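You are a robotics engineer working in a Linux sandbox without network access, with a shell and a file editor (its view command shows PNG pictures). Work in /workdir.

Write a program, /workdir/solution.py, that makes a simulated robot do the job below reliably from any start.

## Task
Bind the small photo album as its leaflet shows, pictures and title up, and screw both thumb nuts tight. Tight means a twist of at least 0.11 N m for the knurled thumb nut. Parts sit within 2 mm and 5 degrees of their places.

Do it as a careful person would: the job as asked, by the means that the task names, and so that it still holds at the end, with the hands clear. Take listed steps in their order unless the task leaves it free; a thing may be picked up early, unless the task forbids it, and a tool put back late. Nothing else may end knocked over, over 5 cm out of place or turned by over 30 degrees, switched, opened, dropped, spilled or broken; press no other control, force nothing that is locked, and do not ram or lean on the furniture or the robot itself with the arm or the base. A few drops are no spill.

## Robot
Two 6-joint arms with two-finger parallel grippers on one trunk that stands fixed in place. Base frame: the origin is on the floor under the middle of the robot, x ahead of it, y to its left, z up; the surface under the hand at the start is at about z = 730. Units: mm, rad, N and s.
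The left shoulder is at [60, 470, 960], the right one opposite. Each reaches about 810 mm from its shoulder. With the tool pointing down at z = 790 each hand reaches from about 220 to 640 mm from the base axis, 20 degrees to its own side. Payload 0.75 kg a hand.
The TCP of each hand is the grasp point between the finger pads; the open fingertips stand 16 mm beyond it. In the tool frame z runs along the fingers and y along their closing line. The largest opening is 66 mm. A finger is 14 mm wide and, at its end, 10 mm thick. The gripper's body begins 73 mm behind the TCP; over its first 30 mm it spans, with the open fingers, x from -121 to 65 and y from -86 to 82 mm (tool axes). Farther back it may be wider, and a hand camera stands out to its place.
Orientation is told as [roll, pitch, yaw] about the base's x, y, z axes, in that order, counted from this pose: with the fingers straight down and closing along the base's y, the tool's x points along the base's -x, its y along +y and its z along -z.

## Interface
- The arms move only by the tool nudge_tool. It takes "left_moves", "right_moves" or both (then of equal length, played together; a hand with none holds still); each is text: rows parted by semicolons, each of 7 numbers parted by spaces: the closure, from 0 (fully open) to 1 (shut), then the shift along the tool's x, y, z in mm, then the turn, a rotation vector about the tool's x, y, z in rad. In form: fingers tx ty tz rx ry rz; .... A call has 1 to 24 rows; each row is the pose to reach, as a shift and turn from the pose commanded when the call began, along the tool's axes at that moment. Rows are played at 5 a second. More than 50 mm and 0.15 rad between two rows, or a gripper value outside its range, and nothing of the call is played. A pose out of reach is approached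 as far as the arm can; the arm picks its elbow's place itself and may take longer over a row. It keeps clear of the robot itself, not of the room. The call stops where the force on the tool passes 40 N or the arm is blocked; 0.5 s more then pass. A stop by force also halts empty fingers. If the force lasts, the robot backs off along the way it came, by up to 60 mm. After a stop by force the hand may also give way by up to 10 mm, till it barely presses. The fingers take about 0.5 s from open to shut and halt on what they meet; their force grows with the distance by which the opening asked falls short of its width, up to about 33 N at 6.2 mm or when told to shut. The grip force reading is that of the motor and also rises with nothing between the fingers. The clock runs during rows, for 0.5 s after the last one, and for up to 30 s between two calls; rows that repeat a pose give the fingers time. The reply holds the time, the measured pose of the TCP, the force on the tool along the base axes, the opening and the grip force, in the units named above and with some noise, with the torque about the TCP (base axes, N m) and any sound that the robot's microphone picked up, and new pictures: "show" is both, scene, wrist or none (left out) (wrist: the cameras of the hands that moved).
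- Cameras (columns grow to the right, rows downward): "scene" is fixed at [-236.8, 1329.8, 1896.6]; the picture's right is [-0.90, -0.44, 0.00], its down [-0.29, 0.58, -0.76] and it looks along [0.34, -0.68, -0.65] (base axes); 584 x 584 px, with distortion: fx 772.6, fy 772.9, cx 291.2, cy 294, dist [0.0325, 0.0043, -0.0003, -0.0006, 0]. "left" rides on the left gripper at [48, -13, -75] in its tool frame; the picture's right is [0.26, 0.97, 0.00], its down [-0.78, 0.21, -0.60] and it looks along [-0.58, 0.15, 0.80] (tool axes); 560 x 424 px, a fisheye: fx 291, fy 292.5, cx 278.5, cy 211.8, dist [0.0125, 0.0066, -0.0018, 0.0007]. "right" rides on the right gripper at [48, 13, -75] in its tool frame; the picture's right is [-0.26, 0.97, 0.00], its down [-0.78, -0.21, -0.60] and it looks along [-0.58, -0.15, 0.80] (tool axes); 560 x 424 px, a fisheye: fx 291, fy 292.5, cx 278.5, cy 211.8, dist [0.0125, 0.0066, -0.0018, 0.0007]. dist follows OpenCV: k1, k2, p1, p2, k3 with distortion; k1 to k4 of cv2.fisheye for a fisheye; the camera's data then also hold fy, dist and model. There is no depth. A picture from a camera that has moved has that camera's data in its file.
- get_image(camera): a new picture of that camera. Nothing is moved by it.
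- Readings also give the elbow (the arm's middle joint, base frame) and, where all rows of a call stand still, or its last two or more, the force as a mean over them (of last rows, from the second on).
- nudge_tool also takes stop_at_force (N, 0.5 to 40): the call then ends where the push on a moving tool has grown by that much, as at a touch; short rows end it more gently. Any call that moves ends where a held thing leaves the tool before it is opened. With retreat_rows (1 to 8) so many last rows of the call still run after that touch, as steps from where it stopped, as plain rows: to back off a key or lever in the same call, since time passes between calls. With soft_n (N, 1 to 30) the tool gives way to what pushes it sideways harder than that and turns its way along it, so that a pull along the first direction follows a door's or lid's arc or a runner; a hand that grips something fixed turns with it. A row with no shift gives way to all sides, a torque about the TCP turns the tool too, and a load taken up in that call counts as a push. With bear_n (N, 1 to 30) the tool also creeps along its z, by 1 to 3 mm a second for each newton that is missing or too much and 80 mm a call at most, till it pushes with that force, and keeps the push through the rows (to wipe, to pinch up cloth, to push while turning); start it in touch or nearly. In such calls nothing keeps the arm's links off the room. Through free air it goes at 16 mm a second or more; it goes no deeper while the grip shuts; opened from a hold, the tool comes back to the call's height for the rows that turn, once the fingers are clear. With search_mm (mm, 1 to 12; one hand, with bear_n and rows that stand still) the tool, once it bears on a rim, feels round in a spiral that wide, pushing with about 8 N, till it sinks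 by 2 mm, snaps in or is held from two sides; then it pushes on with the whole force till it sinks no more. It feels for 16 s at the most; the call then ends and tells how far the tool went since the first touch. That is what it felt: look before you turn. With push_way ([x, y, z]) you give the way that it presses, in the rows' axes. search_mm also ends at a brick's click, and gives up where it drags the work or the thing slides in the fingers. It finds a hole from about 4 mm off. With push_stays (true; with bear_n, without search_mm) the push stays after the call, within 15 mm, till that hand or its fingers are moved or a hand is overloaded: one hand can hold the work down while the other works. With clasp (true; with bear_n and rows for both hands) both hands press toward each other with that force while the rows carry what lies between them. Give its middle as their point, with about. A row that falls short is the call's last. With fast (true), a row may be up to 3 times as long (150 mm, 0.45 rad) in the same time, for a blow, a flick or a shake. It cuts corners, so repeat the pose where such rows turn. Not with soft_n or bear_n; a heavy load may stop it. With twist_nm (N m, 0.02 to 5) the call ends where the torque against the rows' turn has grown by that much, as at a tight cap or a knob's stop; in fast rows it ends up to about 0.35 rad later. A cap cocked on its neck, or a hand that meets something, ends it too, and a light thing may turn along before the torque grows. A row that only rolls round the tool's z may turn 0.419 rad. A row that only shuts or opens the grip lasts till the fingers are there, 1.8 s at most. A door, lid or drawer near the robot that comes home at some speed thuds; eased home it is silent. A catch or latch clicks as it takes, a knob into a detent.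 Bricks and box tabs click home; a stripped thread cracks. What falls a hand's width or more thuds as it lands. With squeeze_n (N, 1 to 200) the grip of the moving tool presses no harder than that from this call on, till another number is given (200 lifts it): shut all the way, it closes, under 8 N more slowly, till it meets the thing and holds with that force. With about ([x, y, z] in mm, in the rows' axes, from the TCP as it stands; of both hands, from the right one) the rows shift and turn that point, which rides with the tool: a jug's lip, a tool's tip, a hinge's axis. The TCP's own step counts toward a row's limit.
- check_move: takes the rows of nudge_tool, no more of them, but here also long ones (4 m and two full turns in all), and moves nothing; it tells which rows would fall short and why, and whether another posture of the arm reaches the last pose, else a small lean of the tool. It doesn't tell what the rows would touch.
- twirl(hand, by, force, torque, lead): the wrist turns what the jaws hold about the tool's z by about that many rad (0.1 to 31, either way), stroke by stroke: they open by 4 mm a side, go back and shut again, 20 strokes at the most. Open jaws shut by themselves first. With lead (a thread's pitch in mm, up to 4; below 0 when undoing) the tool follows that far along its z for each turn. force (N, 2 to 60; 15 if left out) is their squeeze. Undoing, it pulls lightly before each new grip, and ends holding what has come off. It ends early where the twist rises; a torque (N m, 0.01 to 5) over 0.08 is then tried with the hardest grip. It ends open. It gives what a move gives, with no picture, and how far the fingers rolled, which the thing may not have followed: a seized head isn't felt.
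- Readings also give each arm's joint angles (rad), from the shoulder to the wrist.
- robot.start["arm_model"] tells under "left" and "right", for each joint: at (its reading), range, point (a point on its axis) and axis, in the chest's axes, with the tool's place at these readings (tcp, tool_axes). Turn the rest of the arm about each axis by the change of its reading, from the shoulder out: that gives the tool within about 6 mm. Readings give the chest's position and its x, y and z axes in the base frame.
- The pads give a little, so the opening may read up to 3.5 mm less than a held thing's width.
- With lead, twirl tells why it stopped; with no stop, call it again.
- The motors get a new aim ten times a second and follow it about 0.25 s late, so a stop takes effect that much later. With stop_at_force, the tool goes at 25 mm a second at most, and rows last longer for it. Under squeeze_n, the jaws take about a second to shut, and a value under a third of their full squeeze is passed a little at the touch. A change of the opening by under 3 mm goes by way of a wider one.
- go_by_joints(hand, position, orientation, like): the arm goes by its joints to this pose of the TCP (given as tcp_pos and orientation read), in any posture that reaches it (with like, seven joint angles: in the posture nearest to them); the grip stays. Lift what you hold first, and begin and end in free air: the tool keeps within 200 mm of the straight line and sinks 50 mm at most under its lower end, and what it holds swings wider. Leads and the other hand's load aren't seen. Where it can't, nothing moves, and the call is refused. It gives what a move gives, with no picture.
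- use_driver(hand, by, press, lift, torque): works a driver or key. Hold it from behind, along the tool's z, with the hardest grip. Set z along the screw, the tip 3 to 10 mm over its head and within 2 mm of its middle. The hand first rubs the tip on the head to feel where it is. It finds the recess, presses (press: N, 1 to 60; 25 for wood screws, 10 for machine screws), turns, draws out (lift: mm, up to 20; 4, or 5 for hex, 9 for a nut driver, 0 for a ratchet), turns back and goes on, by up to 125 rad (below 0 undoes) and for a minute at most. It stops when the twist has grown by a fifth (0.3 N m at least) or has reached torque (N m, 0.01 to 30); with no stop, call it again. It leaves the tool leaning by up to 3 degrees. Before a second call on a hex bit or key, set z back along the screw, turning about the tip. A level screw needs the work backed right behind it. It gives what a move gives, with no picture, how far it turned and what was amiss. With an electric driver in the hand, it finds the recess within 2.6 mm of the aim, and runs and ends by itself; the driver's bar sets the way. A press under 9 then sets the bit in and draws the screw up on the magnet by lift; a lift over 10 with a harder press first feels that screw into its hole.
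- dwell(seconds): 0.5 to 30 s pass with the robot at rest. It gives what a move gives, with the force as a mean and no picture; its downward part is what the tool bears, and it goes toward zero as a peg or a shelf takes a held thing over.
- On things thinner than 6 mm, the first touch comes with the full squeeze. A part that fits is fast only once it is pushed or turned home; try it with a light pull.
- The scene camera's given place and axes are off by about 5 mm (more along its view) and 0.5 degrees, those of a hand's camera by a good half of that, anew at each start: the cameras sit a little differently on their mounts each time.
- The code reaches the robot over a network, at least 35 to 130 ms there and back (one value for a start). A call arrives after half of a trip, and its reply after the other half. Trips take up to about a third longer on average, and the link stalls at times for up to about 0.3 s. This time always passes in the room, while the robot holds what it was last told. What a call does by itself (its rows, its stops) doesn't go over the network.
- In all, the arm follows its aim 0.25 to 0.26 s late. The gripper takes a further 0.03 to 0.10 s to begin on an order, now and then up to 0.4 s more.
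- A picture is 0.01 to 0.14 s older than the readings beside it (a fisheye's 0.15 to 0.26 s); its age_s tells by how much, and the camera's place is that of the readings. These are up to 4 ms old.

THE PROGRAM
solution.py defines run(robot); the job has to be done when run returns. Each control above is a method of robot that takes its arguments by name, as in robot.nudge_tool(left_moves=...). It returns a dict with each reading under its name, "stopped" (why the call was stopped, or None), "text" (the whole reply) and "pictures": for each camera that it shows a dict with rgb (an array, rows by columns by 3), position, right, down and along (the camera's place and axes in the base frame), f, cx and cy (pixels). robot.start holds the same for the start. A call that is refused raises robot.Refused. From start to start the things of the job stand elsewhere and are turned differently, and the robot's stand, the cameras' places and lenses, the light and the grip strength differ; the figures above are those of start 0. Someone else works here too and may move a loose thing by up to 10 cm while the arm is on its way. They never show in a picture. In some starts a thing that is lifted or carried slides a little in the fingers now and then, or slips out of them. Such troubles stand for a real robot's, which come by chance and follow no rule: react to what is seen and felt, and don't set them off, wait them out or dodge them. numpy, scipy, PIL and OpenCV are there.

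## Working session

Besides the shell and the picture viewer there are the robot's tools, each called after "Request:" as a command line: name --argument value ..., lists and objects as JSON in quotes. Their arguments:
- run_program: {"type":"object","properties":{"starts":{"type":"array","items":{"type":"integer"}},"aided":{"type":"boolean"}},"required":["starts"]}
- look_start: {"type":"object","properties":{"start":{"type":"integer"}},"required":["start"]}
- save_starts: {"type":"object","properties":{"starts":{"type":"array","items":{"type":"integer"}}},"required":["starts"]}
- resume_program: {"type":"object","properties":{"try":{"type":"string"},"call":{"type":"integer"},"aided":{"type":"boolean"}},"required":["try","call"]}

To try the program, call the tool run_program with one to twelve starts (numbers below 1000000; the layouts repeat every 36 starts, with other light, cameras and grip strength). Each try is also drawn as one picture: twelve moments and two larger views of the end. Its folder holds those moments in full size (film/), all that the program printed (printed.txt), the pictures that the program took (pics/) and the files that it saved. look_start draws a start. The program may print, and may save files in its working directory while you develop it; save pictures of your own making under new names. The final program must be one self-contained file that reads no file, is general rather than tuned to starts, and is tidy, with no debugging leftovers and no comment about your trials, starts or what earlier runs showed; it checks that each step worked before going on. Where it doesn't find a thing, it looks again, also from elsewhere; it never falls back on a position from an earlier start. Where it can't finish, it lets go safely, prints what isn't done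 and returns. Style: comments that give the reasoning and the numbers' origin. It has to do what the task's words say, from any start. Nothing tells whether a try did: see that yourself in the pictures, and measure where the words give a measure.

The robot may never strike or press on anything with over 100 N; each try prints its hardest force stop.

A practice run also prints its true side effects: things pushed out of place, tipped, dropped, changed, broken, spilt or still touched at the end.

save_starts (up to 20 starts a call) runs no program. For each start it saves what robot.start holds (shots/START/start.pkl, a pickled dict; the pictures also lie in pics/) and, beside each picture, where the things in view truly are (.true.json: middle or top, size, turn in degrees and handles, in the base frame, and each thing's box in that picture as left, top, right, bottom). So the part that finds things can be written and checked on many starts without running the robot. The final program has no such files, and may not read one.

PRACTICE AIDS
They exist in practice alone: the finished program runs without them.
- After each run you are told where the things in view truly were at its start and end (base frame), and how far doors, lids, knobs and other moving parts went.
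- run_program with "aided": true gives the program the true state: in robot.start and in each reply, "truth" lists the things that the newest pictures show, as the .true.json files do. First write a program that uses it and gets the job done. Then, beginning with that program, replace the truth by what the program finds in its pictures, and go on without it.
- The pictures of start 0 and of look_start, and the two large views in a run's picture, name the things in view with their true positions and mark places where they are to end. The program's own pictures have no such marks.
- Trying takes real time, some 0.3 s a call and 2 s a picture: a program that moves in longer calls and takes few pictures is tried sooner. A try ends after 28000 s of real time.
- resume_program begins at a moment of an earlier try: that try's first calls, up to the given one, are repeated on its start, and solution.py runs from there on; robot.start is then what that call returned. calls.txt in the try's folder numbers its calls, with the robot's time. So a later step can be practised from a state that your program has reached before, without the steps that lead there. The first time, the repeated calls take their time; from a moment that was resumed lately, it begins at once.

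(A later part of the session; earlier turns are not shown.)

Request:
run_program --starts '[23643,88580,34018,99814,14013,62453,87217,91951,37646,95847,52390,95413]' --aided false

```text
start 23643: the program ran to its end; ended at 2148 s after 1047 calls; force stops 0; side effects: none; picture: runs/040_start23643/film.png
truly, at the start (base frame, mm): blue album page middle [318.0, 204.0, 750.0], turned 15.0 degrees; album spacer middle [263.0, 211.0, 749.0], turned 53.0 degrees; orange album page middle [431.0, -226.0, 742.0], turned 167.0 degrees; album spacer middle [336.0, 99.0, 731.0], turned 156.0 degrees; yellow album page middle [530.0, 246.0, 742.0], turned -66.0 degrees; album spacer middle [371.0, 197.0, 747.0], turned -101.0 degrees; green album page middle [537.0, -99.0, 748.0], turned 0.0 degrees; album spacer middle [404.0, 183.0, 747.0], turned -111.0 degrees; album front cover middle [538.0, -10.0, 748.0], turned 0.0 degrees; knurled thumb nut middle [395.0, -264.0, 738.0], turned -15.0 degrees; knurled thumb nut middle [265.0, -78.0, 737.0], turned -114.0 degrees; spacer rest middle [343.0, 207.0, 738.0], turned -21.0 degrees; album back cover middle [335.0, -50.0, 762.0], turned -90.0 degrees; pink mailer right inner wall middle [369.0, 368.0, 731.0], turned to -0.0 degrees (shut 90.0, open 0.0); page rest middle [538.0, -10.0, 738.0], turned -90.0 degrees; pink mailer right wall top middle [369.0, 398.0, 731.0], turned to -0.0 degrees (shut 90.0, open 0.0)
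truly, at the end (base frame, mm): blue album page middle [335.0, -50.0, 750.0], turned -90.0 degrees; album spacer middle [356.0, -50.0, 761.0], turned -90.0 degrees; orange album page middle [335.0, -50.0, 755.0], turned -90.0 degrees; album spacer middle [357.0, -50.0, 766.0], turned 90.0 degrees; yellow album page middle [335.0, -50.0, 760.0], turned -90.0 degrees; album spacer middle [356.0, -50.0, 756.0], turned 90.0 degrees; green album page middle [335.0, -49.0, 765.0], turned -90.0 degrees; album spacer middle [357.0, -50.0, 751.0], turned -90.0 degrees; album front cover middle [335.0, -49.0, 770.0], turned -91.0 degrees; knurled thumb nut middle [357.0, 10.0, 778.0], turned 166.0 degrees; knurled thumb nut middle [356.0, -110.0, 778.0], turned 159.0 degrees; pink mailer middle [369.0, 545.0, 731.0], turned -90.0 degrees; pink mailer front wall middle [293.0, 545.0, 731.0], turned to 0.0 degrees (shut 90.0, open 0.0); pink mailer right front ear middle [294.0, 439.0, 731.0], turned to -0.0 degrees (shut 90.0, open 0.0); pink mailer right outer wall middle [369.0, 429.0, 731.0], turned to -0.0 degrees (shut 90.0, open 0.0); pink mailer right wall top middle [369.0, 398.0, 731.0], turned to -0.0 degrees (shut 90.0, open 0.0)
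truly, parts that move: pink mailer right inner wall turns from 90 (shut) to 0 (open) degrees: -0 at the start, -0 to -0 on the way, -0 at the end; pink mailer right wall top turns from 90 (shut) to 0 (open) degrees: -0 at the start, -0 to -0 on the way, -0 at the end; pink mailer right front ear turns from 90 (shut) to 0 (open) degrees: -0 at the start, -0 to -0 on the way, -0 at the end; pink mailer right outer wall turns from 90 (shut) to 0 (open) degrees: -0 at the start, -0 to -0 on the way, -0 at the end; pink mailer right back ear turns from 90 (shut) to 0 (open) degrees: 0 at the start, 0 to 0 on the way, 0 at the end; pink mailer right lid wing turns from 90 (shut) to 0 (open) degrees: 0 at the start, 0 to 0 on the way, 0 at the end; pink mailer back wall turns from 90 (shut) to 0 (open) degrees: -0 at the start, -0 to -0 on the way, -0 at the end; pink mailer front wall turns from 90 (shut) to 0 (open) degrees: 0 at the start, 0 to 0 on the way, 0 at the end
The album is bound.

start 88580: the program ran to its end; ended at 4129 s after 578 calls; force stops 0; side effects: none; picture: runs/040_start88580/film.png
truly, at the start (base frame, mm): blue album page middle [308.0, 224.0, 747.0], turned -87.0 degrees; album spacer middle [523.0, 62.0, 747.0], turned 171.0 degrees; orange album page middle [531.0, -198.0, 748.0], turned 30.0 degrees; album spacer middle [357.0, 282.0, 747.0], turned -88.0 degrees; yellow album page middle [477.0, 293.0, 746.0], turned 70.0 degrees; album spacer middle [401.0, 283.0, 747.0], turned -88.0 degrees; green album page middle [566.0, -88.0, 748.0], turned 4.0 degrees; album spacer middle [506.0, 340.0, 742.0], turned 7.0 degrees; album front cover middle [560.0, 1.0, 748.0], turned 4.0 degrees; knurled thumb nut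 middle [323.0, -136.0, 737.0], turned -153.0 degrees; knurled thumb nut middle [344.0, -193.0, 737.0], turned -137.0 degrees; album back cover middle [385.0, 0.0, 762.0], turned -90.0 degrees; spacer rest middle [379.0, 282.0, 738.0], turned 2.0 degrees; page rest middle [560.0, 1.0, 738.0], turned -86.0 degrees
truly, at the end (base frame, mm): blue album page middle [384.0, 0.0, 750.0], turned -90.0 degrees; album spacer middle [523.0, 62.0, 747.0], turned 171.0 degrees; orange album page middle [384.0, 1.0, 755.0], turned -90.0 degrees; album spacer middle [406.0, 0.0, 756.0], turned 90.0 degrees; yellow album page middle [423.0, 288.0, 748.0], turned 90.0 degrees; album spacer middle [406.0, 0.0, 751.0], turned 90.0 degrees; green album page middle [566.0, -88.0, 748.0], turned 4.0 degrees; album spacer middle [435.0, 371.0, 748.0], turned 45.0 degrees; album front cover middle [560.0, 1.0, 748.0], turned 4.0 degrees; knurled thumb nut middle [323.0, -136.0, 737.0], turned -153.0 degrees; knurled thumb nut middle [344.0, -193.0, 737.0], turned -137.0 degrees; pink mailer right front ear middle [344.0, 489.0, 731.0], turned to -0.0 degrees (shut 90.0, open 0.0); pink mailer right outer wall middle [420.0, 479.0, 731.0], turned to -0.0 degrees (shut 90.0, open 0.0); pink mailer front wall middle [343.0, 595.0, 731.0], turned to 0.0 degrees (shut 90.0, open 0.0); pink mailer right inner wall middle [420.0, 418.0, 731.0], turned to -0.0 degrees (shut 90.0, open 0.0); pink mailer middle [420.0, 595.0, 731.0], turned -90.0 degrees
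truly, parts that move: pink mailer right front ear turns from 90 (shut) to 0 (open) degrees: -0 at the start, -0 to -0 on the way, -0 at the end; pink mailer right inner wall turns from 90 (shut) to 0 (open) degrees: -0 at the start, -0 to -0 on the way, -0 at the end; pink mailer right wall top turns from 90 (shut) to 0 (open) degrees: -0 at the start, -0 to -0 on the way, -0 at the end; pink mailer right outer wall turns from 90 (shut) to 0 (open) degrees: -0 at the start, -0 to -0 on the way, -0 at the end; pink mailer right back ear turns from 90 (shut) to 0 (open) degrees: 0 at the start, 0 to 0 on the way, 0 at the end; pink mailer right lid wing turns from 90 (shut) to 0 (open) degrees: 0 at the start, 0 to 0 on the way, 0 at the end; pink mailer front wall turns from 90 (shut) to 0 (open) degrees: 0 at the start, 0 to 0 on the way, 0 at the end
The last setback was that a spacer stays stuck in a page.
Not done: the yellow page isn't on the posts; the spacer isn't on the posts; the green page isn't on the posts; the spacer isn't on the posts; the front cover isn't on the posts; a thumb nut isn't tight; a thumb nut isn't tight.

start 34018: the program ran to its end; ended at 1365 s after 756 calls; force stops 0; side effects: none; picture: runs/040_start34018/film.png
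truly, at the start (base frame, mm): blue album page middle [461.0, 376.0, 750.0], turned 174.0 degrees; album spacer middle [335.0, 311.0, 747.0], turned -83.0 degrees; orange album page middle [433.0, -161.0, 732.0], turned 173.0 degrees; album spacer middle [314.0, 281.0, 731.0], turned 96.0 degrees; yellow album page middle [557.0, 201.0, 751.0], turned -53.0 degrees; album spacer middle [427.0, 348.0, 747.0], turned -94.0 degrees; green album page middle [570.0, -29.0, 748.0], turned 0.0 degrees; album spacer middle [584.0, 179.0, 747.0], turned -178.0 degrees; album front cover middle [570.0, 60.0, 748.0], turned 0.0 degrees; knurled thumb nut middle [484.0, -20.0, 737.0], turned -49.0 degrees; knurled thumb nut middle [324.0, -42.0, 737.0], turned 113.0 degrees; spacer rest middle [405.0, 349.0, 738.0], turned -4.0 degrees; album back cover middle [385.0, 50.0, 762.0], turned -90.0 degrees; pink mailer right inner wall middle [420.0, 468.0, 731.0], turned to -0.0 degrees (shut 90.0, open 0.0); pink mailer right wall top middle [420.0, 498.0, 731.0], turned to -0.0 degrees (shut 90.0, open 0.0); page rest middle [570.0, 60.0, 738.0], turned -90.0 degrees
truly, at the end (base frame, mm): blue album page middle [385.0, 50.0, 750.0], turned -90.0 degrees; album spacer middle [407.0, 50.0, 756.0], turned 90.0 degrees; orange album page middle [385.0, 50.0, 755.0], turned -90.0 degrees; album spacer middle [406.0, 50.0, 761.0], turned -90.0 degrees; yellow album page middle [385.0, 50.0, 760.0], turned -90.0 degrees; album spacer middle [407.0, 50.0, 751.0], turned 90.0 degrees; green album page middle [385.0, 50.0, 765.0], turned -90.0 degrees; album spacer middle [406.0, 50.0, 766.0], turned 90.0 degrees; album front cover middle [385.0, 50.0, 770.0], turned -89.0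 degrees; knurled thumb nut middle [406.0, 110.0, 778.0], turned 180.0 degrees; knurled thumb nut middle [407.0, -10.0, 778.0], turned -53.0 degrees; pink mailer right wall top middle [420.0, 498.0, 731.0], turned to -0.0 degrees (shut 90.0, open 0.0); pink mailer right inner wall middle [420.0, 468.0, 731.0], turned to -0.0 degrees (shut 90.0, open 0.0); pink mailer right outer wall middle [420.0, 529.0, 731.0], turned to -0.0 degrees (shut 90.0, open 0.0); spacer rest middle [405.0, 349.0, 738.0], turned -4.0 degrees; pink mailer right back ear middle [495.0, 539.0, 731.0], turned to 0.0 degrees (shut 90.0, open 0.0)
truly, parts that move: pink mailer right inner wall turns from 90 (shut) to 0 (open) degrees: -0 at the start, -0 to -0 on the way, -0 at the end; pink mailer right wall top turns from 90 (shut) to 0 (open) degrees: -0 at the start, -0 to -0 on the way, -0 at the end; pink mailer right front ear turns from 90 (shut) to 0 (open) degrees: -0 at the start, -0 to -0 on the way, -0 at the end; pink mailer right outer wall turns from 90 (shut) to 0 (open) degrees: -0 at the start, -0 to -0 on the way, -0 at the end; pink mailer right back ear turns from 90 (shut) to 0 (open) degrees: 0 at the start, 0 to 0 on the way, 0 at the end; pink mailer front wall turns from 90 (shut) to 0 (open) degrees: 0 at the start, 0 to 0 on the way, 0 at the end; pink mailer right lid wing turns from 90 (shut) to 0 (open) degrees: 0 at the start, 0 to 0 on the way, 0 at the end
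The album is bound.

start 99814: the program ran to its end; ended at 5282 s after 2018 calls; force stops 0; side effects: none; picture: runs/040_start99814/film.png
truly, at the start (base frame, mm): blue album page middle [340.0, 210.0, 751.0], turned -85.0 degrees; album spacer middle [296.0, 211.0, 747.0], turned 81.0 degrees; orange album page middle [436.0, -264.0, 744.0], turned -177.0 degrees; album spacer middle [352.0, 265.0, 747.0], turned 113.0 degrees; yellow album page middle [535.0, 220.0, 736.0], turned 25.0 degrees; album spacer middle [535.0, 258.0, 731.0], turned -34.0 degrees; green album page middle [497.0, -138.0, 748.0], turned -7.0 degrees; album spacer middle [442.0, 321.0, 731.0], turned -175.0 degrees; album front cover middle [503.0, -47.0, 748.0], turned 3.0 degrees; knurled thumb nut middle [257.0, -255.0, 737.0], turned 164.0 degrees; knurled thumb nut middle [665.0, -230.0, 737.0], turned -34.0 degrees; spacer rest middle [344.0, 246.0, 738.0], turned -7.0 degrees; album back cover middle [335.0, -50.0, 762.0], turned -90.0 degrees; pink mailer right inner wall middle [369.0, 368.0, 731.0], turned to -0.0 degrees (shut 90.0, open 0.0); page rest middle [503.0, -47.0, 738.0], turned -87.0 degrees; pink mailer right wall top middle [369.0, 398.0, 731.0], turned to -0.0 degrees (shut 90.0, open 0.0)
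truly, at the end (base frame, mm): blue album page middle [335.0, -50.0, 750.0], turned -90.0 degrees; album spacer middle [357.0, -51.0, 751.0], turned -90.0 degrees; orange album page middle [335.0, -50.0, 755.0], turned -90.0 degrees; album spacer middle [356.0, -50.0, 756.0], turned -90.0 degrees; yellow album page middle [336.0, -51.0, 760.0], turned -90.0 degrees; album spacer middle [581.0, 243.0, 731.0], turned -19.0 degrees; green album page middle [497.0, -138.0, 748.0], turned -7.0 degrees; album spacer middle [602.0, 328.0, 731.0], turned -172.0 degrees; album front cover middle [503.0, -48.0, 748.0], turned 3.0 degrees; knurled thumb nut middle [257.0, -255.0, 737.0], turned 164.0 degrees; knurled thumb nut middle [665.0, -230.0, 737.0], turned -34.0 degrees; pink mailer middle [369.0, 545.0, 731.0], turned -90.0 degrees; pink mailer front wall middle [293.0, 545.0, 731.0], turned to 0.0 degrees (shut 90.0, open 0.0); pink mailer right front ear middle [294.0, 439.0, 731.0], turned to -0.0 degrees (shut 90.0, open 0.0); pink mailer right outer wall middle [369.0, 429.0, 731.0], turned to -0.0 degrees (shut 90.0, open 0.0); pink mailer right wall top middle [369.0, 398.0, 731.0], turned to -0.0 degrees (shut 90.0, open 0.0)
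truly, parts that move: pink mailer right inner wall turns from 90 (shut) to 0 (open) degrees: -0 at the start, -0 to -0 on the way, -0 at the end; pink mailer right wall top turns from 90 (shut) to 0 (open) degrees: -0 at the start, -0 to -0 on the way, -0 at the end; pink mailer right front ear turns from 90 (shut) to 0 (open) degrees: -0 at the start, -0 to -0 on the way, -0 at the end; pink mailer right outer wall turns from 90 (shut) to 0 (open) degrees: -0 at the start, -0 to -0 on the way, -0 at the end; pink mailer right back ear turns from 90 (shut) to 0 (open) degrees: 0 at the start, 0 to 0 on the way, 0 at the end; pink mailer right lid wing turns from 90 (shut) to 0 (open) degrees: 0 at the start, 0 to 0 on the way, 0 at the end; pink mailer back wall turns from 90 (shut) to 0 (open) degrees: -0 at the start, -0 to -0 on the way, -0 at the end; pink mailer front wall turns from 90 (shut) to 0 (open) degrees: 0 at the start, 0 to 0 on the way, 0 at the end
Not done: the spacer isn't on the posts; the green page isn't on the posts; the spacer isn't on the posts; the front cover isn't on the posts; a thumb nut isn't tight; a thumb nut isn't tight.

start 14013: the program ran to its end; ended at 1465 s after 805 calls; force stops 0; side effects: none; picture: runs/040_start14013/film.png
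truly, at the start (base frame, mm): blue album page middle [425.0, 438.0, 735.0], turned -58.0 degrees; album spacer middle [209.0, 403.0, 747.0], turned -66.0 degrees; orange album page middle [496.0, -137.0, 748.0], turned 3.0 degrees; album spacer middle [299.0, 314.0, 747.0], turned 61.0 degrees; yellow album page middle [272.0, 361.0, 751.0], turned 145.0 degrees; album spacer middle [463.0, 405.0, 731.0], turned -142.0 degrees; green album page middle [474.0, 159.0, 748.0], turned 13.0 degrees; album spacer middle [378.0, 429.0, 731.0], turned -165.0 degrees; album front cover middle [486.0, 40.0, 748.0], turned 3.0 degrees; knurled thumb nut middle [269.0, -125.0, 737.0], turned 76.0 degrees; knurled thumb nut middle [243.0, 167.0, 737.0], turned 27.0 degrees; album back cover middle [285.0, 50.0, 762.0], turned -90.0 degrees; spacer rest middle [298.0, 343.0, 738.0], turned 9.0 degrees; pink mailer right inner wall middle [320.0, 468.0, 731.0], turned to 0.0 degrees (shut 90.0, open 0.0); pink mailer right wall top middle [320.0, 498.0, 731.0], turned to 0.0 degrees (shut 90.0, open 0.0); pink mailer right back ear middle [395.0, 539.0, 731.0], turned to 0.0 degrees (shut 90.0, open 0.0)
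truly, at the end (base frame, mm): blue album page middle [285.0, 50.0, 750.0], turned -90.0 degrees; orange album page middle [285.0, 50.0, 755.0], turned -90.0 degrees; yellow album page middle [285.0, 50.0, 760.0], turned -90.0 degrees; green album page middle [286.0, 51.0, 765.0], turned -90.0 degrees; album front cover middle [286.0, 51.0, 770.0], turned -90.0 degrees; knurled thumb nut middle [307.0, -10.0, 778.0], turned -34.0 degrees; knurled thumb nut middle [307.0, 110.0, 778.0], turned -108.0 degrees; pink mailer right wall top middle [323.0, 503.0, 732.0], turned to 0.0 degrees (shut 90.0, open 0.0); pink mailer right inner wall middle [323.0, 473.0, 732.0], turned to 0.0 degrees (shut 90.0, open 0.0); pink mailer right outer wall middle [323.0, 534.0, 732.0], turned to -0.0 degrees (shut 90.0, open 0.0); pink mailer right back ear middle [398.0, 544.0, 732.0], turned to 0.0 degrees (shut 90.0, open 0.0); pink mailer right front ear middle [248.0, 544.0, 732.0], turned to -0.0 degrees (shut 90.0, open 0.0); spacer rest middle [337.0, 351.0, 738.0], turned -3.0 degrees; pink mailer middle [323.0, 650.0, 732.0], turned -90.0 degrees; pink mailer right lid wing middle [474.0, 553.0, 732.0], turned to 0.0 degrees (shut 90.0, open 0.0); pink mailer back wall middle [400.0, 650.0, 732.0], turned to -0.0 degrees (shut 90.0, open 0.0)
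truly, parts that move: pink mailer right inner wall turns from 90 (shut) to 0 (open) degrees: 0 at the start, 0 to 0 on the way, 0 at the end; pink mailer right wall top turns from 90 (shut) to 0 (open) degrees: 0 at the start, 0 to 0 on the way, 0 at the end; pink mailer right back ear turns from 90 (shut) to 0 (open) degrees: 0 at the start, 0 to 0 on the way, 0 at the end; pink mailer right outer wall turns from 90 (shut) to 0 (open) degrees: -0 at the start, -0 to -0 on the way, -0 at the end; pink mailer right front ear turns from 90 (shut) to 0 (open) degrees: -0 at the start, -0 to -0 on the way, -0 at the end; pink mailer right lid wing turns from 90 (shut) to 0 (open) degrees: 0 at the start, 0 to 0 on the way, 0 at the end; pink mailer back wall turns from 90 (shut) to 0 (open) degrees: -0 at the start, -0 to -0 on the way, -0 at the end
The album is bound.

start 62453: the program ran to its end; ended at 1701 s after 963 calls; force stops 0; side effects: none; picture: runs/040_start62453/film.png
truly, at the start (base frame, mm): blue album page middle [538.0, 51.0, 748.0], turned 2.0 degrees; album spacer middle [314.0, 244.0, 747.0], turned -103.0 degrees; orange album page middle [548.0, -216.0, 748.0], turned 2.0 degrees; album spacer middle [255.0, 116.0, 731.0], turned -88.0 degrees; yellow album page middle [424.0, 232.0, 748.0], turned 102.0 degrees; album spacer middle [520.0, 217.0, 734.0], turned -10.0 degrees; green album page middle [545.0, -127.0, 748.0], turned 2.0 degrees; album spacer middle [511.0, 286.0, 731.0], turned -45.0 degrees; album front cover middle [542.0, -38.0, 748.0], turned 2.0 degrees; knurled thumb nut middle [299.0, -277.0, 737.0], turned -149.0 degrees; knurled thumb nut middle [267.0, -206.0, 737.0], turned 87.0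 degrees; spacer rest middle [378.0, 229.0, 738.0], turned -13.0 degrees; album back cover middle [335.0, -50.0, 762.0], turned -90.0 degrees; page rest middle [542.0, -38.0, 738.0], turned -88.0 degrees; pink mailer right inner wall middle [370.0, 368.0, 731.0], turned to -0.0 degrees (shut 90.0, open 0.0); pink mailer right wall top middle [370.0, 398.0, 731.0], turned to -0.0 degrees (shut 90.0, open 0.0)
truly, at the end (base frame, mm): blue album page middle [334.0, -51.0, 750.0], turned -90.0 degrees; album spacer middle [357.0, -50.0, 751.0], turned 90.0 degrees; orange album page middle [335.0, -51.0, 755.0], turned -90.0 degrees; album spacer middle [356.0, -50.0, 766.0], turned 90.0 degrees; yellow album page middle [334.0, -51.0, 760.0], turned -90.0 degrees; album spacer middle [357.0, -50.0, 761.0], turned -90.0 degrees; green album page middle [334.0, -50.0, 765.0], turned -90.0 degrees; album spacer middle [356.0, -50.0, 756.0], turned 90.0 degrees; album front cover middle [334.0, -50.0, 770.0], turned -90.0 degrees; knurled thumb nut middle [356.0, 10.0, 778.0], turned 38.0 degrees; knurled thumb nut middle [356.0, -110.0, 778.0], turned -40.0 degrees; pink mailer middle [370.0, 545.0, 731.0], turned -90.0 degrees; pink mailer front wall middle [293.0, 545.0, 731.0], turned to 0.0 degrees (shut 90.0, open 0.0); pink mailer right front ear middle [294.0, 439.0, 731.0], turned to -0.0 degrees (shut 90.0, open 0.0); pink mailer right outer wall middle [370.0, 429.0, 731.0], turned to -0.0 degrees (shut 90.0, open 0.0); pink mailer right wall top middle [370.0, 398.0, 731.0], turned to -0.0 degrees (shut 90.0, open 0.0)
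truly, parts that move: pink mailer right inner wall turns from 90 (shut) to 0 (open) degrees: -0 at the start, -0 to -0 on the way, -0 at the end; pink mailer right wall top turns from 90 (shut) to 0 (open) degrees: -0 at the start, -0 to -0 on the way, -0 at the end; pink mailer right front ear turns from 90 (shut) to 0 (open) degrees: -0 at the start, -0 to -0 on the way, -0 at the end; pink mailer right outer wall turns from 90 (shut) to 0 (open) degrees: -0 at the start, -0 to -0 on the way, -0 at the end; pink mailer right back ear turns from 90 (shut) to 0 (open) degrees: 0 at the start, 0 to 0 on the way, 0 at the end; pink mailer right lid wing turns from 90 (shut) to 0 (open) degrees: 0 at the start, 0 to 0 on the way, 0 at the end; pink mailer back wall turns from 90 (shut) to 0 (open) degrees: -0 at the start, -0 to -0 on the way, -0 at the end; pink mailer front wall turns from 90 (shut) to 0 (open) degrees: 0 at the start, 0 to 0 on the way, 0 at the end
The album is bound.

start 87217: the program ran to its end; ended at 1828 s after 941 calls; force stops 0; side effects: none; picture: runs/040_start87217/film.png
truly, at the start (base frame, mm): blue album page middle [501.0, 160.0, 748.0], turned 0.0 degrees; album spacer middle [202.0, -43.0, 731.0], turned -88.0 degrees; orange album page middle [369.0, -122.0, 741.0], turned 20.0 degrees; album spacer middle [200.0, 275.0, 731.0], turned -79.0 degrees; yellow album page middle [436.0, 329.0, 743.0], turned -70.0 degrees; album spacer middle [305.0, 349.0, 747.0], turned -81.0 degrees; green album page middle [500.0, -18.0, 748.0], turned 0.0 degrees; album spacer middle [237.0, 363.0, 747.0], turned 95.0 degrees; album front cover middle [501.0, 71.0, 748.0], turned 0.0 degrees; knurled thumb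 nut middle [354.0, -109.0, 747.0], turned 78.0 degrees; knurled thumb nut middle [392.0, -166.0, 737.0], turned 175.0 degrees; spacer rest middle [284.0, 345.0, 738.0], turned 9.0 degrees; album back cover middle [285.0, 50.0, 762.0], turned -90.0 degrees; pink mailer right inner wall middle [319.0, 468.0, 731.0], turned to -0.0 degrees (shut 90.0, open 0.0); page rest middle [501.0, 71.0, 738.0], turned -90.0 degrees; album leaflet middle [714.0, 163.0, 863.0], turned -87.0 degrees
truly, at the end (base frame, mm): blue album page middle [285.0, 49.0, 750.0], turned -90.0 degrees; album spacer middle [306.0, 50.0, 766.0], turned -90.0 degrees; orange album page middle [285.0, 49.0, 755.0], turned -90.0 degrees; album spacer middle [307.0, 49.0, 756.0], turned -90.0 degrees; yellow album page middle [285.0, 50.0, 760.0], turned -90.0 degrees; album spacer middle [307.0, 50.0, 751.0], turned -90.0 degrees; green album page middle [285.0, 50.0, 765.0], turned -90.0 degrees; album spacer middle [307.0, 49.0, 761.0], turned -90.0 degrees; album front cover middle [285.0, 50.0, 770.0], turned -90.0 degrees; knurled thumb nut middle [306.0, -10.0, 778.0], turned -88.0 degrees; knurled thumb nut middle [306.0, 110.0, 778.0], turned 157.0 degrees; pink mailer right wall top middle [319.0, 498.0, 731.0], turned to -0.0 degrees (shut 90.0, open 0.0); pink mailer right inner wall middle [319.0, 468.0, 731.0], turned to -0.0 degrees (shut 90.0, open 0.0); pink mailer right outer wall middle [319.0, 529.0, 731.0], turned to -0.0 degrees (shut 90.0, open 0.0); pink mailer right back ear middle [394.0, 539.0, 731.0], turned to 0.0 degrees (shut 90.0, open 0.0); pink mailer right front ear middle [244.0, 539.0, 731.0], turned to -0.0 degrees (shut 90.0, open 0.0)
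truly, parts that move: pink mailer right inner wall turns from 90 (shut) to 0 (open) degrees: -0 at the start, -0 to -0 on the way, -0 at the end; pink mailer right wall top turns from 90 (shut) to 0 (open) degrees: -0 at the start, -0 to -0 on the way, -0 at the end; pink mailer right outer wall turns from 90 (shut) to 0 (open) degrees: -0 at the start, -0 to -0 on the way, -0 at the end; pink mailer right front ear turns from 90 (shut) to 0 (open) degrees: -0 at the start, -0 to -0 on the way, -0 at the end; pink mailer right back ear turns from 90 (shut) to 0 (open) degrees: 0 at the start, 0 to 0 on the way, 0 at the end; pink mailer right lid wing turns from 90 (shut) to 0 (open) degrees: 0 at the start, 0 to 0 on the way, 0 at the end
The album is bound.

start 91951: the program ran to its end; ended at 1788 s after 922 calls; force stops 0; side effects: none; picture: runs/040_start91951/film.png
truly, at the start (base frame, mm): blue album page middle [290.0, 292.0, 748.0], turned 74.0 degrees; album spacer middle [233.0, 368.0, 747.0], turned -86.0 degrees; orange album page middle [470.0, -68.0, 748.0], turned 0.0 degrees; album spacer middle [200.0, 303.0, 731.0], turned -88.0 degrees; yellow album page middle [415.0, 371.0, 747.0], turned 101.0 degrees; album spacer middle [384.0, 467.0, 731.0], turned -171.0 degrees; green album page middle [470.0, 21.0, 748.0], turned 0.0 degrees; album spacer middle [364.0, 360.0, 754.0], turned -94.0 degrees; album front cover middle [533.0, 159.0, 743.0], turned -87.0 degrees; knurled thumb nut middle [382.0, 154.0, 737.0], turned -94.0 degrees; knurled thumb nut middle [333.0, -96.0, 737.0], turned 109.0 degrees; spacer rest middle [298.0, 355.0, 738.0], turned 0.0 degrees; album back cover middle [285.0, 100.0,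 762.0], turned -90.0 degrees; page rest middle [470.0, 110.0, 738.0], turned -90.0 degrees; pink mailer right inner wall middle [320.0, 518.0, 731.0], turned to -0.0 degrees (shut 90.0, open 0.0); album leaflet middle [715.0, 221.0, 863.0], turned -98.0 degrees
truly, at the end (base frame, mm): blue album page middle [285.0, 101.0, 750.0], turned -90.0 degrees; orange album page middle [285.0, 101.0, 755.0], turned -90.0 degrees; yellow album page middle [285.0, 101.0, 760.0], turned -90.0 degrees; green album page middle [286.0, 101.0, 765.0], turned -90.0 degrees; album front cover middle [286.0, 101.0, 770.0], turned -90.0 degrees; knurled thumb nut middle [307.0, 40.0, 778.0], turned 141.0 degrees; knurled thumb nut middle [307.0, 160.0, 778.0], turned 179.0 degrees; pink mailer right inner wall middle [320.0, 518.0, 731.0], turned to -0.0 degrees (shut 90.0, open 0.0); pink mailer right wall top middle [320.0, 548.0, 731.0], turned to -0.0 degrees (shut 90.0, open 0.0); pink mailer right outer wall middle [320.0, 579.0, 731.0], turned to -0.0 degrees (shut 90.0, open 0.0); pink mailer right back ear middle [395.0, 589.0, 731.0], turned to 0.0 degrees (shut 90.0, open 0.0); pink mailer right front ear middle [244.0, 589.0, 731.0], turned to -0.0 degrees (shut 90.0, open 0.0); spacer rest middle [313.0, 361.0, 738.0], turned 3.0 degrees; pink mailer right lid wing middle [471.0, 598.0, 731.0], turned to 0.0 degrees (shut 90.0, open 0.0); pink mailer middle [320.0, 695.0, 731.0], turned -90.0 degrees; pink mailer back wall middle [396.0, 695.0, 731.0], turned to -0.0 degrees (shut 90.0, open 0.0)
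truly, parts that move: pink mailer right inner wall turns from 90 (shut) to 0 (open) degrees: -0 at the start, -0 to -0 on the way, -0 at the end; pink mailer right wall top turns from 90 (shut) to 0 (open) degrees: -0 at the start, -0 to -0 on the way, -0 at the end; pink mailer right outer wall turns from 90 (shut) to 0 (open) degrees: -0 at the start, -0 to -0 on the way, -0 at the end; pink mailer right back ear turns from 90 (shut) to 0 (open) degrees: 0 at the start, 0 to 0 on the way, 0 at the end; pink mailer right lid wing turns from 90 (shut) to 0 (open) degrees: 0 at the start, 0 to 0 on the way, 0 at the end; pink mailer right front ear turns from 90 (shut) to 0 (open) degrees: -0 at the start, -0 to -0 on the way, -0 at the end; pink mailer back wall turns from 90 (shut) to 0 (open) degrees: -0 at the start, -0 to -0 on the way, -0 at the end
The album is bound.

start 37646: the program ran to its end; ended at 1687 s after 931 calls; force stops 0; side effects: none; picture: runs/040_start37646/film.png
truly, at the start (base frame, mm): blue album page middle [509.0, 208.0, 748.0], turned 3.0 degrees; album spacer middle [457.0, 420.0, 731.0], turned -39.0 degrees; orange album page middle [469.0, -85.0, 747.0], turned 24.0 degrees; album spacer middle [311.0, 415.0, 745.0], turned -82.0 degrees; yellow album page middle [429.0, 328.0, 750.0], turned -36.0 degrees; album spacer middle [276.0, 325.0, 747.0], turned 114.0 degrees; green album page middle [520.0, 30.0, 748.0], turned 3.0 degrees; album spacer middle [394.0, 358.0, 747.0], turned -87.0 degrees; album front cover middle [514.0, 119.0, 748.0], turned 3.0 degrees; knurled thumb nut middle [262.0, 125.0, 737.0], turned -170.0 degrees; knurled thumb nut middle [319.0, -113.0, 737.0], turned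 -145.0 degrees; album back cover middle [335.0, 100.0, 762.0], turned -90.0 degrees; spacer rest middle [328.0, 354.0, 738.0], turned 3.0 degrees; page rest middle [514.0, 119.0, 738.0], turned -87.0 degrees; pink mailer right inner wall middle [370.0, 518.0, 731.0], turned to -0.0 degrees (shut 90.0, open 0.0); pink mailer right wall top middle [370.0, 548.0, 731.0], turned to -0.0 degrees (shut 90.0, open 0.0)
truly, at the end (base frame, mm): blue album page middle [335.0, 100.0, 750.0], turned -90.0 degrees; album spacer middle [357.0, 100.0, 766.0], turned -90.0 degrees; orange album page middle [335.0, 99.0, 755.0], turned -90.0 degrees; album spacer middle [357.0, 100.0, 756.0], turned -90.0 degrees; yellow album page middle [335.0, 100.0, 760.0], turned -90.0 degrees; album spacer middle [357.0, 100.0, 751.0], turned 90.0 degrees; green album page middle [335.0, 100.0, 765.0], turned -89.0 degrees; album spacer middle [357.0, 100.0, 761.0], turned -90.0 degrees; album front cover middle [335.0, 100.0, 770.0], turned -90.0 degrees; knurled thumb nut middle [357.0, 40.0, 778.0], turned 68.0 degrees; knurled thumb nut middle [356.0, 160.0, 778.0], turned 74.0 degrees; pink mailer right inner wall middle [370.0, 518.0, 731.0], turned to -0.0 degrees (shut 90.0, open 0.0); pink mailer right wall top middle [370.0, 548.0, 731.0], turned to -0.0 degrees (shut 90.0, open 0.0); pink mailer right outer wall middle [370.0, 579.0, 731.0], turned to -0.0 degrees (shut 90.0, open 0.0); pink mailer right front ear middle [294.0, 589.0, 731.0], turned to -0.0 degrees (shut 90.0, open 0.0); spacer rest middle [329.0, 354.0, 738.0], turned 4.0 degrees
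truly, parts that move: pink mailer right inner wall turns from 90 (shut) to 0 (open) degrees: -0 at the start, -0 to -0 on the way, -0 at the end; pink mailer right wall top turns from 90 (shut) to 0 (open) degrees: -0 at the start, -0 to -0 on the way, -0 at the end; pink mailer right front ear turns from 90 (shut) to 0 (open) degrees: -0 at the start, -0 to -0 on the way, -0 at the end; pink mailer right outer wall turns from 90 (shut) to 0 (open) degrees: -0 at the start, -0 to -0 on the way, -0 at the end; pink mailer right back ear turns from 90 (shut) to 0 (open) degrees: 0 at the start, 0 to 0 on the way, 0 at the end; pink mailer right lid wing turns from 90 (shut) to 0 (open) degrees: 0 at the start, 0 to 0 on the way, 0 at the end
The album is bound.

start 95847: the program ran to its end; ended at 1448 s after 802 calls; force stops 0; side effects: none; picture: runs/040_start95847/film.png
truly, at the start (base frame, mm): blue album page middle [304.0, 341.0, 751.0], turned 73.0 degrees; album spacer middle [384.0, 374.0, 747.0], turned 107.0 degrees; orange album page middle [567.0, -123.0, 748.0], turned 7.0 degrees; album spacer middle [319.0, 346.0, 747.0], turned -81.0 degrees; yellow album page middle [489.0, 338.0, 744.0], turned 28.0 degrees; album spacer middle [261.0, 363.0, 747.0], turned -65.0 degrees; green album page middle [557.0, -35.0, 748.0], turned 7.0 degrees; album spacer middle [530.0, 344.0, 731.0], turned -178.0 degrees; album front cover middle [546.0, 54.0, 748.0], turned 7.0 degrees; knurled thumb nut middle [275.0, 200.0, 737.0], turned 88.0 degrees; knurled thumb nut middle [277.0, 9.0, 737.0], turned -129.0 degrees; album back cover middle [335.0, 50.0, 762.0], turned -90.0 degrees; spacer rest middle [340.0, 349.0, 738.0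], turned 9.0 degrees; pink mailer right inner wall middle [369.0, 468.0, 731.0], turned to -0.0 degrees (shut 90.0, open 0.0); page rest middle [546.0, 54.0, 738.0], turned -83.0 degrees; pink mailer right wall top middle [369.0, 498.0, 731.0], turned to -0.0 degrees (shut 90.0, open 0.0)
truly, at the end (base frame, mm): blue album page middle [335.0, 50.0, 750.0], turned -90.0 degrees; orange album page middle [335.0, 49.0, 755.0], turned -90.0 degrees; yellow album page middle [336.0, 49.0, 760.0], turned -90.0 degrees; album spacer middle [357.0, 49.0, 751.0], turned -90.0 degrees; green album page middle [336.0, 49.0, 765.0], turned -90.0 degrees; album front cover middle [336.0, 50.0, 770.0], turned -90.0 degrees; knurled thumb nut middle [357.0, 110.0, 778.0], turned -42.0 degrees; knurled thumb nut middle [357.0, -10.0, 778.0], turned -37.0 degrees; pink mailer right wall top middle [369.0, 498.0, 731.0], turned to -0.0 degrees (shut 90.0, open 0.0); pink mailer right outer wall middle [369.0, 529.0, 731.0], turned to -0.0 degrees (shut 90.0, open 0.0); pink mailer right inner wall middle [369.0, 468.0, 731.0], turned to -0.0 degrees (shut 90.0, open 0.0); pink mailer right front ear middle [294.0, 539.0, 731.0], turned to -0.0 degrees (shut 90.0, open 0.0); pink mailer right back ear middle [444.0, 539.0, 731.0], turned to 0.0 degrees (shut 90.0, open 0.0); spacer rest middle [340.0, 349.0, 738.0], turned 9.0 degrees; pink mailer front wall middle [293.0, 645.0, 731.0], turned to 0.0 degrees (shut 90.0, open 0.0); pink mailer middle [369.0, 645.0, 731.0], turned -90.0 degrees
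truly, parts that move: pink mailer right inner wall turns from 90 (shut) to 0 (open) degrees: -0 at the start, -0 to -0 on the way, -0 at the end; pink mailer right wall top turns from 90 (shut) to 0 (open) degrees: -0 at the start, -0 to -0 on the way, -0 at the end; pink mailer right outer wall turns from 90 (shut) to 0 (open) degrees: -0 at the start, -0 to -0 on the way, -0 at the end; pink mailer right front ear turns from 90 (shut) to 0 (open) degrees: -0 at the start, -0 to -0 on the way, -0 at the end; pink mailer right back ear turns from 90 (shut) to 0 (open) degrees: 0 at the start, 0 to 0 on the way, 0 at the end; pink mailer right lid wing turns from 90 (shut) to 0 (open) degrees: 0 at the start, 0 to 0 on the way, 0 at the end; pink mailer front wall turns from 90 (shut) to 0 (open) degrees: 0 at the start, 0 to 0 on the way, 0 at the end
The album is bound.

start 52390: the program ran to its end; ended at 1426 s after 819 calls; force stops 0; side effects: none; picture: runs/040_start52390/film.png
truly, at the start (base frame, mm): blue album page middle [443.0, 388.0, 741.0], turned -89.0 degrees; album spacer middle [280.0, 284.0, 747.0], turned -80.0 degrees; orange album page middle [458.0, 73.0, 746.0], turned 108.0 degrees; album spacer middle [324.0, 291.0, 747.0], turned -81.0 degrees; yellow album page middle [298.0, 247.0, 751.0], turned -106.0 degrees; album spacer middle [367.0, 298.0, 747.0], turned -81.0 degrees; green album page middle [511.0, -185.0, 744.0], turned 82.0 degrees; album spacer middle [476.0, 97.0, 747.0], turned 53.0 degrees; album front cover middle [569.0, 240.0, 744.0], turned -93.0 degrees; knurled thumb nut middle [406.0, -25.0, 737.0], turned -41.0 degrees; knurled thumb nut middle [269.0, -47.0, 737.0], turned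 -147.0 degrees; pink mailer right inner wall middle [370.0, 418.0, 731.0], turned to -0.0 degrees (shut 90.0, open 0.0); pink mailer right back ear middle [445.0, 489.0, 731.0], turned to -0.0 degrees (shut 90.0, open 0.0); pink mailer right wall top middle [370.0, 448.0, 731.0], turned to -0.0 degrees (shut 90.0, open 0.0); spacer rest middle [346.0, 295.0, 738.0], turned 9.0 degrees; pink mailer right lid wing middle [521.0, 498.0, 731.0], turned to 0.0 degrees (shut 90.0, open 0.0)
truly, at the end (base frame, mm): blue album page middle [335.0, -1.0, 750.0], turned -90.0 degrees; album spacer middle [357.0, 0.0, 766.0], turned 90.0 degrees; orange album page middle [335.0, -1.0, 755.0], turned -90.0 degrees; album spacer middle [356.0, -1.0, 761.0], turned 90.0 degrees; yellow album page middle [335.0, -1.0, 760.0], turned -90.0 degrees; album spacer middle [356.0, -1.0, 751.0], turned 90.0 degrees; green album page middle [335.0, 0.0, 765.0], turned -90.0 degrees; album spacer middle [357.0, -1.0, 756.0], turned -90.0 degrees; album front cover middle [335.0, 0.0, 770.0], turned -90.0 degrees; knurled thumb nut middle [356.0, -60.0, 778.0], turned -160.0 degrees; knurled thumb nut middle [356.0, 60.0, 778.0], turned 76.0 degrees; pink mailer right outer wall middle [370.0, 479.0, 731.0], turned to -0.0 degrees (shut 90.0, open 0.0); pink mailer front wall middle [293.0, 595.0, 731.0], turned to 0.0 degrees (shut 90.0, open 0.0); pink mailer middle [370.0, 595.0, 731.0], turned -90.0 degrees; pink mailer right back ear middle [445.0, 489.0, 731.0], turned to -0.0 degrees (shut 90.0, open 0.0); pink mailer back wall middle [446.0, 595.0, 731.0], turned to -0.0 degrees (shut 90.0, open 0.0)
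truly, parts that move: pink mailer right inner wall turns from 90 (shut) to 0 (open) degrees: -0 at the start, -0 to -0 on the way, -0 at the end; pink mailer right back ear turns from 90 (shut) to 0 (open) degrees: -0 at the start, -0 to -0 on the way, -0 at the end; pink mailer right wall top turns from 90 (shut) to 0 (open) degrees: -0 at the start, -0 to -0 on the way, -0 at the end; pink mailer right lid wing turns from 90 (shut) to 0 (open) degrees: 0 at the start, 0 to 0 on the way, 0 at the end; pink mailer right front ear turns from 90 (shut) to 0 (open) degrees: -0 at the start, -0 to -0 on the way, -0 at the end; pink mailer right outer wall turns from 90 (shut) to 0 (open) degrees: -0 at the start, -0 to -0 on the way, -0 at the end; pink mailer front wall turns from 90 (shut) to 0 (open) degrees: 0 at the start, 0 to 0 on the way, 0 at the end; pink mailer back wall turns from 90 (shut) to 0 (open) degrees: -0 at the start, -0 to -0 on the way, -0 at the end
The album is bound.

start 95413: the program ran to its end; ended at 1346 s after 756 calls; force stops 0; side effects: none; picture: runs/040_start95413/film.png
truly, at the start (base frame, mm): blue album page middle [391.0, 183.0, 751.0], turned 97.0 degrees; album spacer middle [270.0, 230.0, 747.0], turned 97.0 degrees; orange album page middle [546.0, -228.0, 748.0], turned -3.0 degrees; album spacer middle [330.0, 215.0, 747.0], turned -79.0 degrees; yellow album page middle [281.0, 162.0, 751.0], turned 97.0 degrees; album spacer middle [373.0, 223.0, 748.0], turned -79.0 degrees; green album page middle [550.0, -139.0, 748.0], turned -3.0 degrees; album spacer middle [442.0, 324.0, 731.0], turned -179.0 degrees; album front cover middle [558.0, 162.0, 748.0], turned 128.0 degrees; knurled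 thumb nut middle [264.0, -42.0, 737.0], turned 35.0 degrees; knurled thumb nut middle [421.0, -160.0, 737.0], turned -77.0 degrees; album back cover middle [335.0, -50.0, 762.0], turned -90.0 degrees; spacer rest middle [351.0, 219.0, 738.0], turned 11.0 degrees; page rest middle [553.0, -50.0, 738.0], turned -93.0 degrees; pink mailer right inner wall middle [370.0, 368.0, 731.0], turned to -0.0 degrees (shut 90.0, open 0.0); pink mailer right wall top middle [370.0, 398.0, 731.0], turned to -0.0 degrees (shut 90.0, open 0.0)
truly, at the end (base frame, mm): blue album page middle [335.0, -51.0, 750.0], turned -90.0 degrees; album spacer middle [357.0, -50.0, 766.0], turned -90.0 degrees; orange album page middle [335.0, -50.0, 755.0], turned -90.0 degrees; album spacer middle [357.0, -50.0, 761.0], turned 90.0 degrees; yellow album page middle [336.0, -50.0, 760.0], turned -90.0 degrees; album spacer middle [357.0, -50.0, 756.0], turned 90.0 degrees; green album page middle [335.0, -50.0, 765.0], turned -90.0 degrees; album spacer middle [357.0, -50.0, 751.0], turned -90.0 degrees; album front cover middle [336.0, -50.0, 770.0], turned -90.0 degrees; knurled thumb nut middle [356.0, 10.0, 778.0], turned -46.0 degrees; knurled thumb nut middle [357.0, -110.0, 778.0], turned 158.0 degrees; pink mailer front wall middle [293.0, 545.0, 731.0], turned to 0.0 degrees (shut 90.0, open 0.0); pink mailer middle [370.0, 545.0, 731.0], turned -90.0 degrees; pink mailer right front ear middle [294.0, 439.0, 731.0], turned to -0.0 degrees (shut 90.0, open 0.0); pink mailer right outer wall middle [370.0, 429.0, 731.0], turned to -0.0 degrees (shut 90.0, open 0.0); pink mailer right wall top middle [370.0, 398.0, 731.0], turned to -0.0 degrees (shut 90.0, open 0.0)
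truly, parts that move: pink mailer right inner wall turns from 90 (shut) to 0 (open) degrees: -0 at the start, -0 to -0 on the way, -0 at the end; pink mailer right wall top turns from 90 (shut) to 0 (open) degrees: -0 at the start, -0 to -0 on the way, -0 at the end; pink mailer right front ear turns from 90 (shut) to 0 (open) degrees: -0 at the start, -0 to -0 on the way, -0 at the end; pink mailer right outer wall turns from 90 (shut) to 0 (open) degrees: -0 at the start, -0 to -0 on the way, -0 at the end; pink mailer right back ear turns from 90 (shut) to 0 (open) degrees: 0 at the start, 0 to 0 on the way, 0 at the end; pink mailer right lid wing turns from 90 (shut) to 0 (open) degrees: 0 at the start, 0 to 0 on the way, 0 at the end; pink mailer back wall turns from 90 (shut) to 0 (open) degrees: -0 at the start, -0 to -0 on the way, -0 at the end; pink mailer front wall turns from 90 (shut) to 0 (open) degrees: 0 at the start, 0 to 0 on the way, 0 at the end
The album is bound.
```

```bash
cd /workdir; for d in runs/040_*; do echo "== $d: $(wc -l < $d/calls.txt) calls, pics $(ls $d/pics | grep -c png)"; cat $d/printed.txt | cut -c1-200; grep -ic "thud\|left the tool\|leaves the tool\|slip" $d/calls.txt; done; head -c 1500 runs/040_start99814/calls.txt; ls runs/040_start99814 runs/040_start99814/film
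```

```text
== runs/040_start14013: 805 calls, pics 121
The album is bound.
0
== runs/040_start23643: 1047 calls, pics 184
The album is bound.
0
== runs/040_start34018: 756 calls, pics 129
The album is bound.
0
== runs/040_start37646: 931 calls, pics 161
The album is bound.
0
== runs/040_start52390: 819 calls, pics 141
The album is bound.
0
== runs/040_start62453: 963 calls, pics 154
The album is bound.
0
== runs/040_start87217: 941 calls, pics 167
The album is bound.
0
== runs/040_start88580: 578 calls, pics 70
The last setback was that a spacer stays stuck in a page.
Not done: the yellow page isn't on the posts; the spacer isn't on the posts; the green page isn't on the posts; the spacer isn't on the posts; the front cover isn't on the posts; a thumb nut isn't tig
0
== runs/040_start91951: 922 calls, pics 163
The album is bound.
0
== runs/040_start95413: 756 calls, pics 111
The album is bound.
0
== runs/040_start95847: 802 calls, pics 135
The album is bound.
0
== runs/040_start99814: 2018 calls, pics 507
Not done: the spacer isn't on the posts; the green page isn't on the posts; the spacer isn't on the posts; the front cover isn't on the posts; a thumb nut isn't tight; a thumb nut isn't tight.
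0
1 0.9 s go_by_joints
2 1.7 s go_by_joints
3 5.1 s nudge_tool
4 6.3 s nudge_tool
5 8.8 s nudge_tool
6 9.9 s nudge_tool
7 11.9 s nudge_tool
8 13.0 s nudge_tool
9 14.9 s nudge_tool
10 15.9 s nudge_tool
11 20.8 s nudge_tool
12 21.9 s nudge_tool
13 24.0 s nudge_tool
14 25.0 s nudge_tool
15 27.4 s nudge_tool
16 28.4 s nudge_tool
17 31.8 s nudge_tool
18 33.3 s nudge_tool
19 34.3 s nudge_tool
20 36.6 s nudge_tool
21 37.7 s nudge_tool
22 42.6 s nudge_tool
23 43.6 s nudge_tool
24 47.4 s nudge_tool
25 52.3 s nudge_tool
26 53.3 s nudge_tool
27 55.0 s nudge_tool
28 56.5 s nudge_tool
29 57.5 s nudge_tool
30 59.0 s nudge_tool
31 64.5 s nudge_tool
32 68.4 s nudge_tool
33 69.4 s nudge_tool
34 74.4 s nudge_tool
35 75.4 s nudge_tool
36 80.9 s nudge_tool
37 81.7 s nudge_tool
38 83.0 s nudge_tool
39 86.2 s nudge_tool
40 87.3 s nudge_tool
41 89.3 s nudge_tool
42 90.4 s nudge_tool
43 92.3 s nudge_tool
44 93.4 s nudge_tool
45 98.3 s nudge_tool
46 99.3 s nudge_tool
47 101.2 s nudge_tool
48 102.3 s nudge_tool
49 103.9 s nudge_tool
50 105.0 s nudge_tool
51 112.8 s nudge_tool
52 114.8 s nudge_tool
53 115.8 s nudge_tool
54 117.5 s nudge_tool
55 119.0 s nudge_tool
56 120.0 s nudge_tool
57 121.5 s nudge_tool
58 127.0 s nudge_tool
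59 130.9 s nudge_tool
60 131.9 s nudge_tool
61 136.9 s nudge_tool
62 137.9 s nudge_tool
63 154.5 s nudge_tool
64 155.7 s nudge_tool
65 160.4 s nudge_tool
66 161.9 s nudge_tool
67 162.9 s nudge_tool
68 164.5 s nudge_tool
69 165.6 s nudge_tool
70 168.3 s nudge_tool
71 169.8 s nudge_runs/040_start99814:
calls.txt
film
film.png
pics
printed.txt
solution.py

runs/040_start99814/film:
00_0s.png
01_86s.png
02_246s.png
03_476s.png
04_913s.png
05_1250s.png
06_1905s.png
07_2598s.png
08_3203s.png
09_3746s.png
10_4610s.png
11_5282s.png
```

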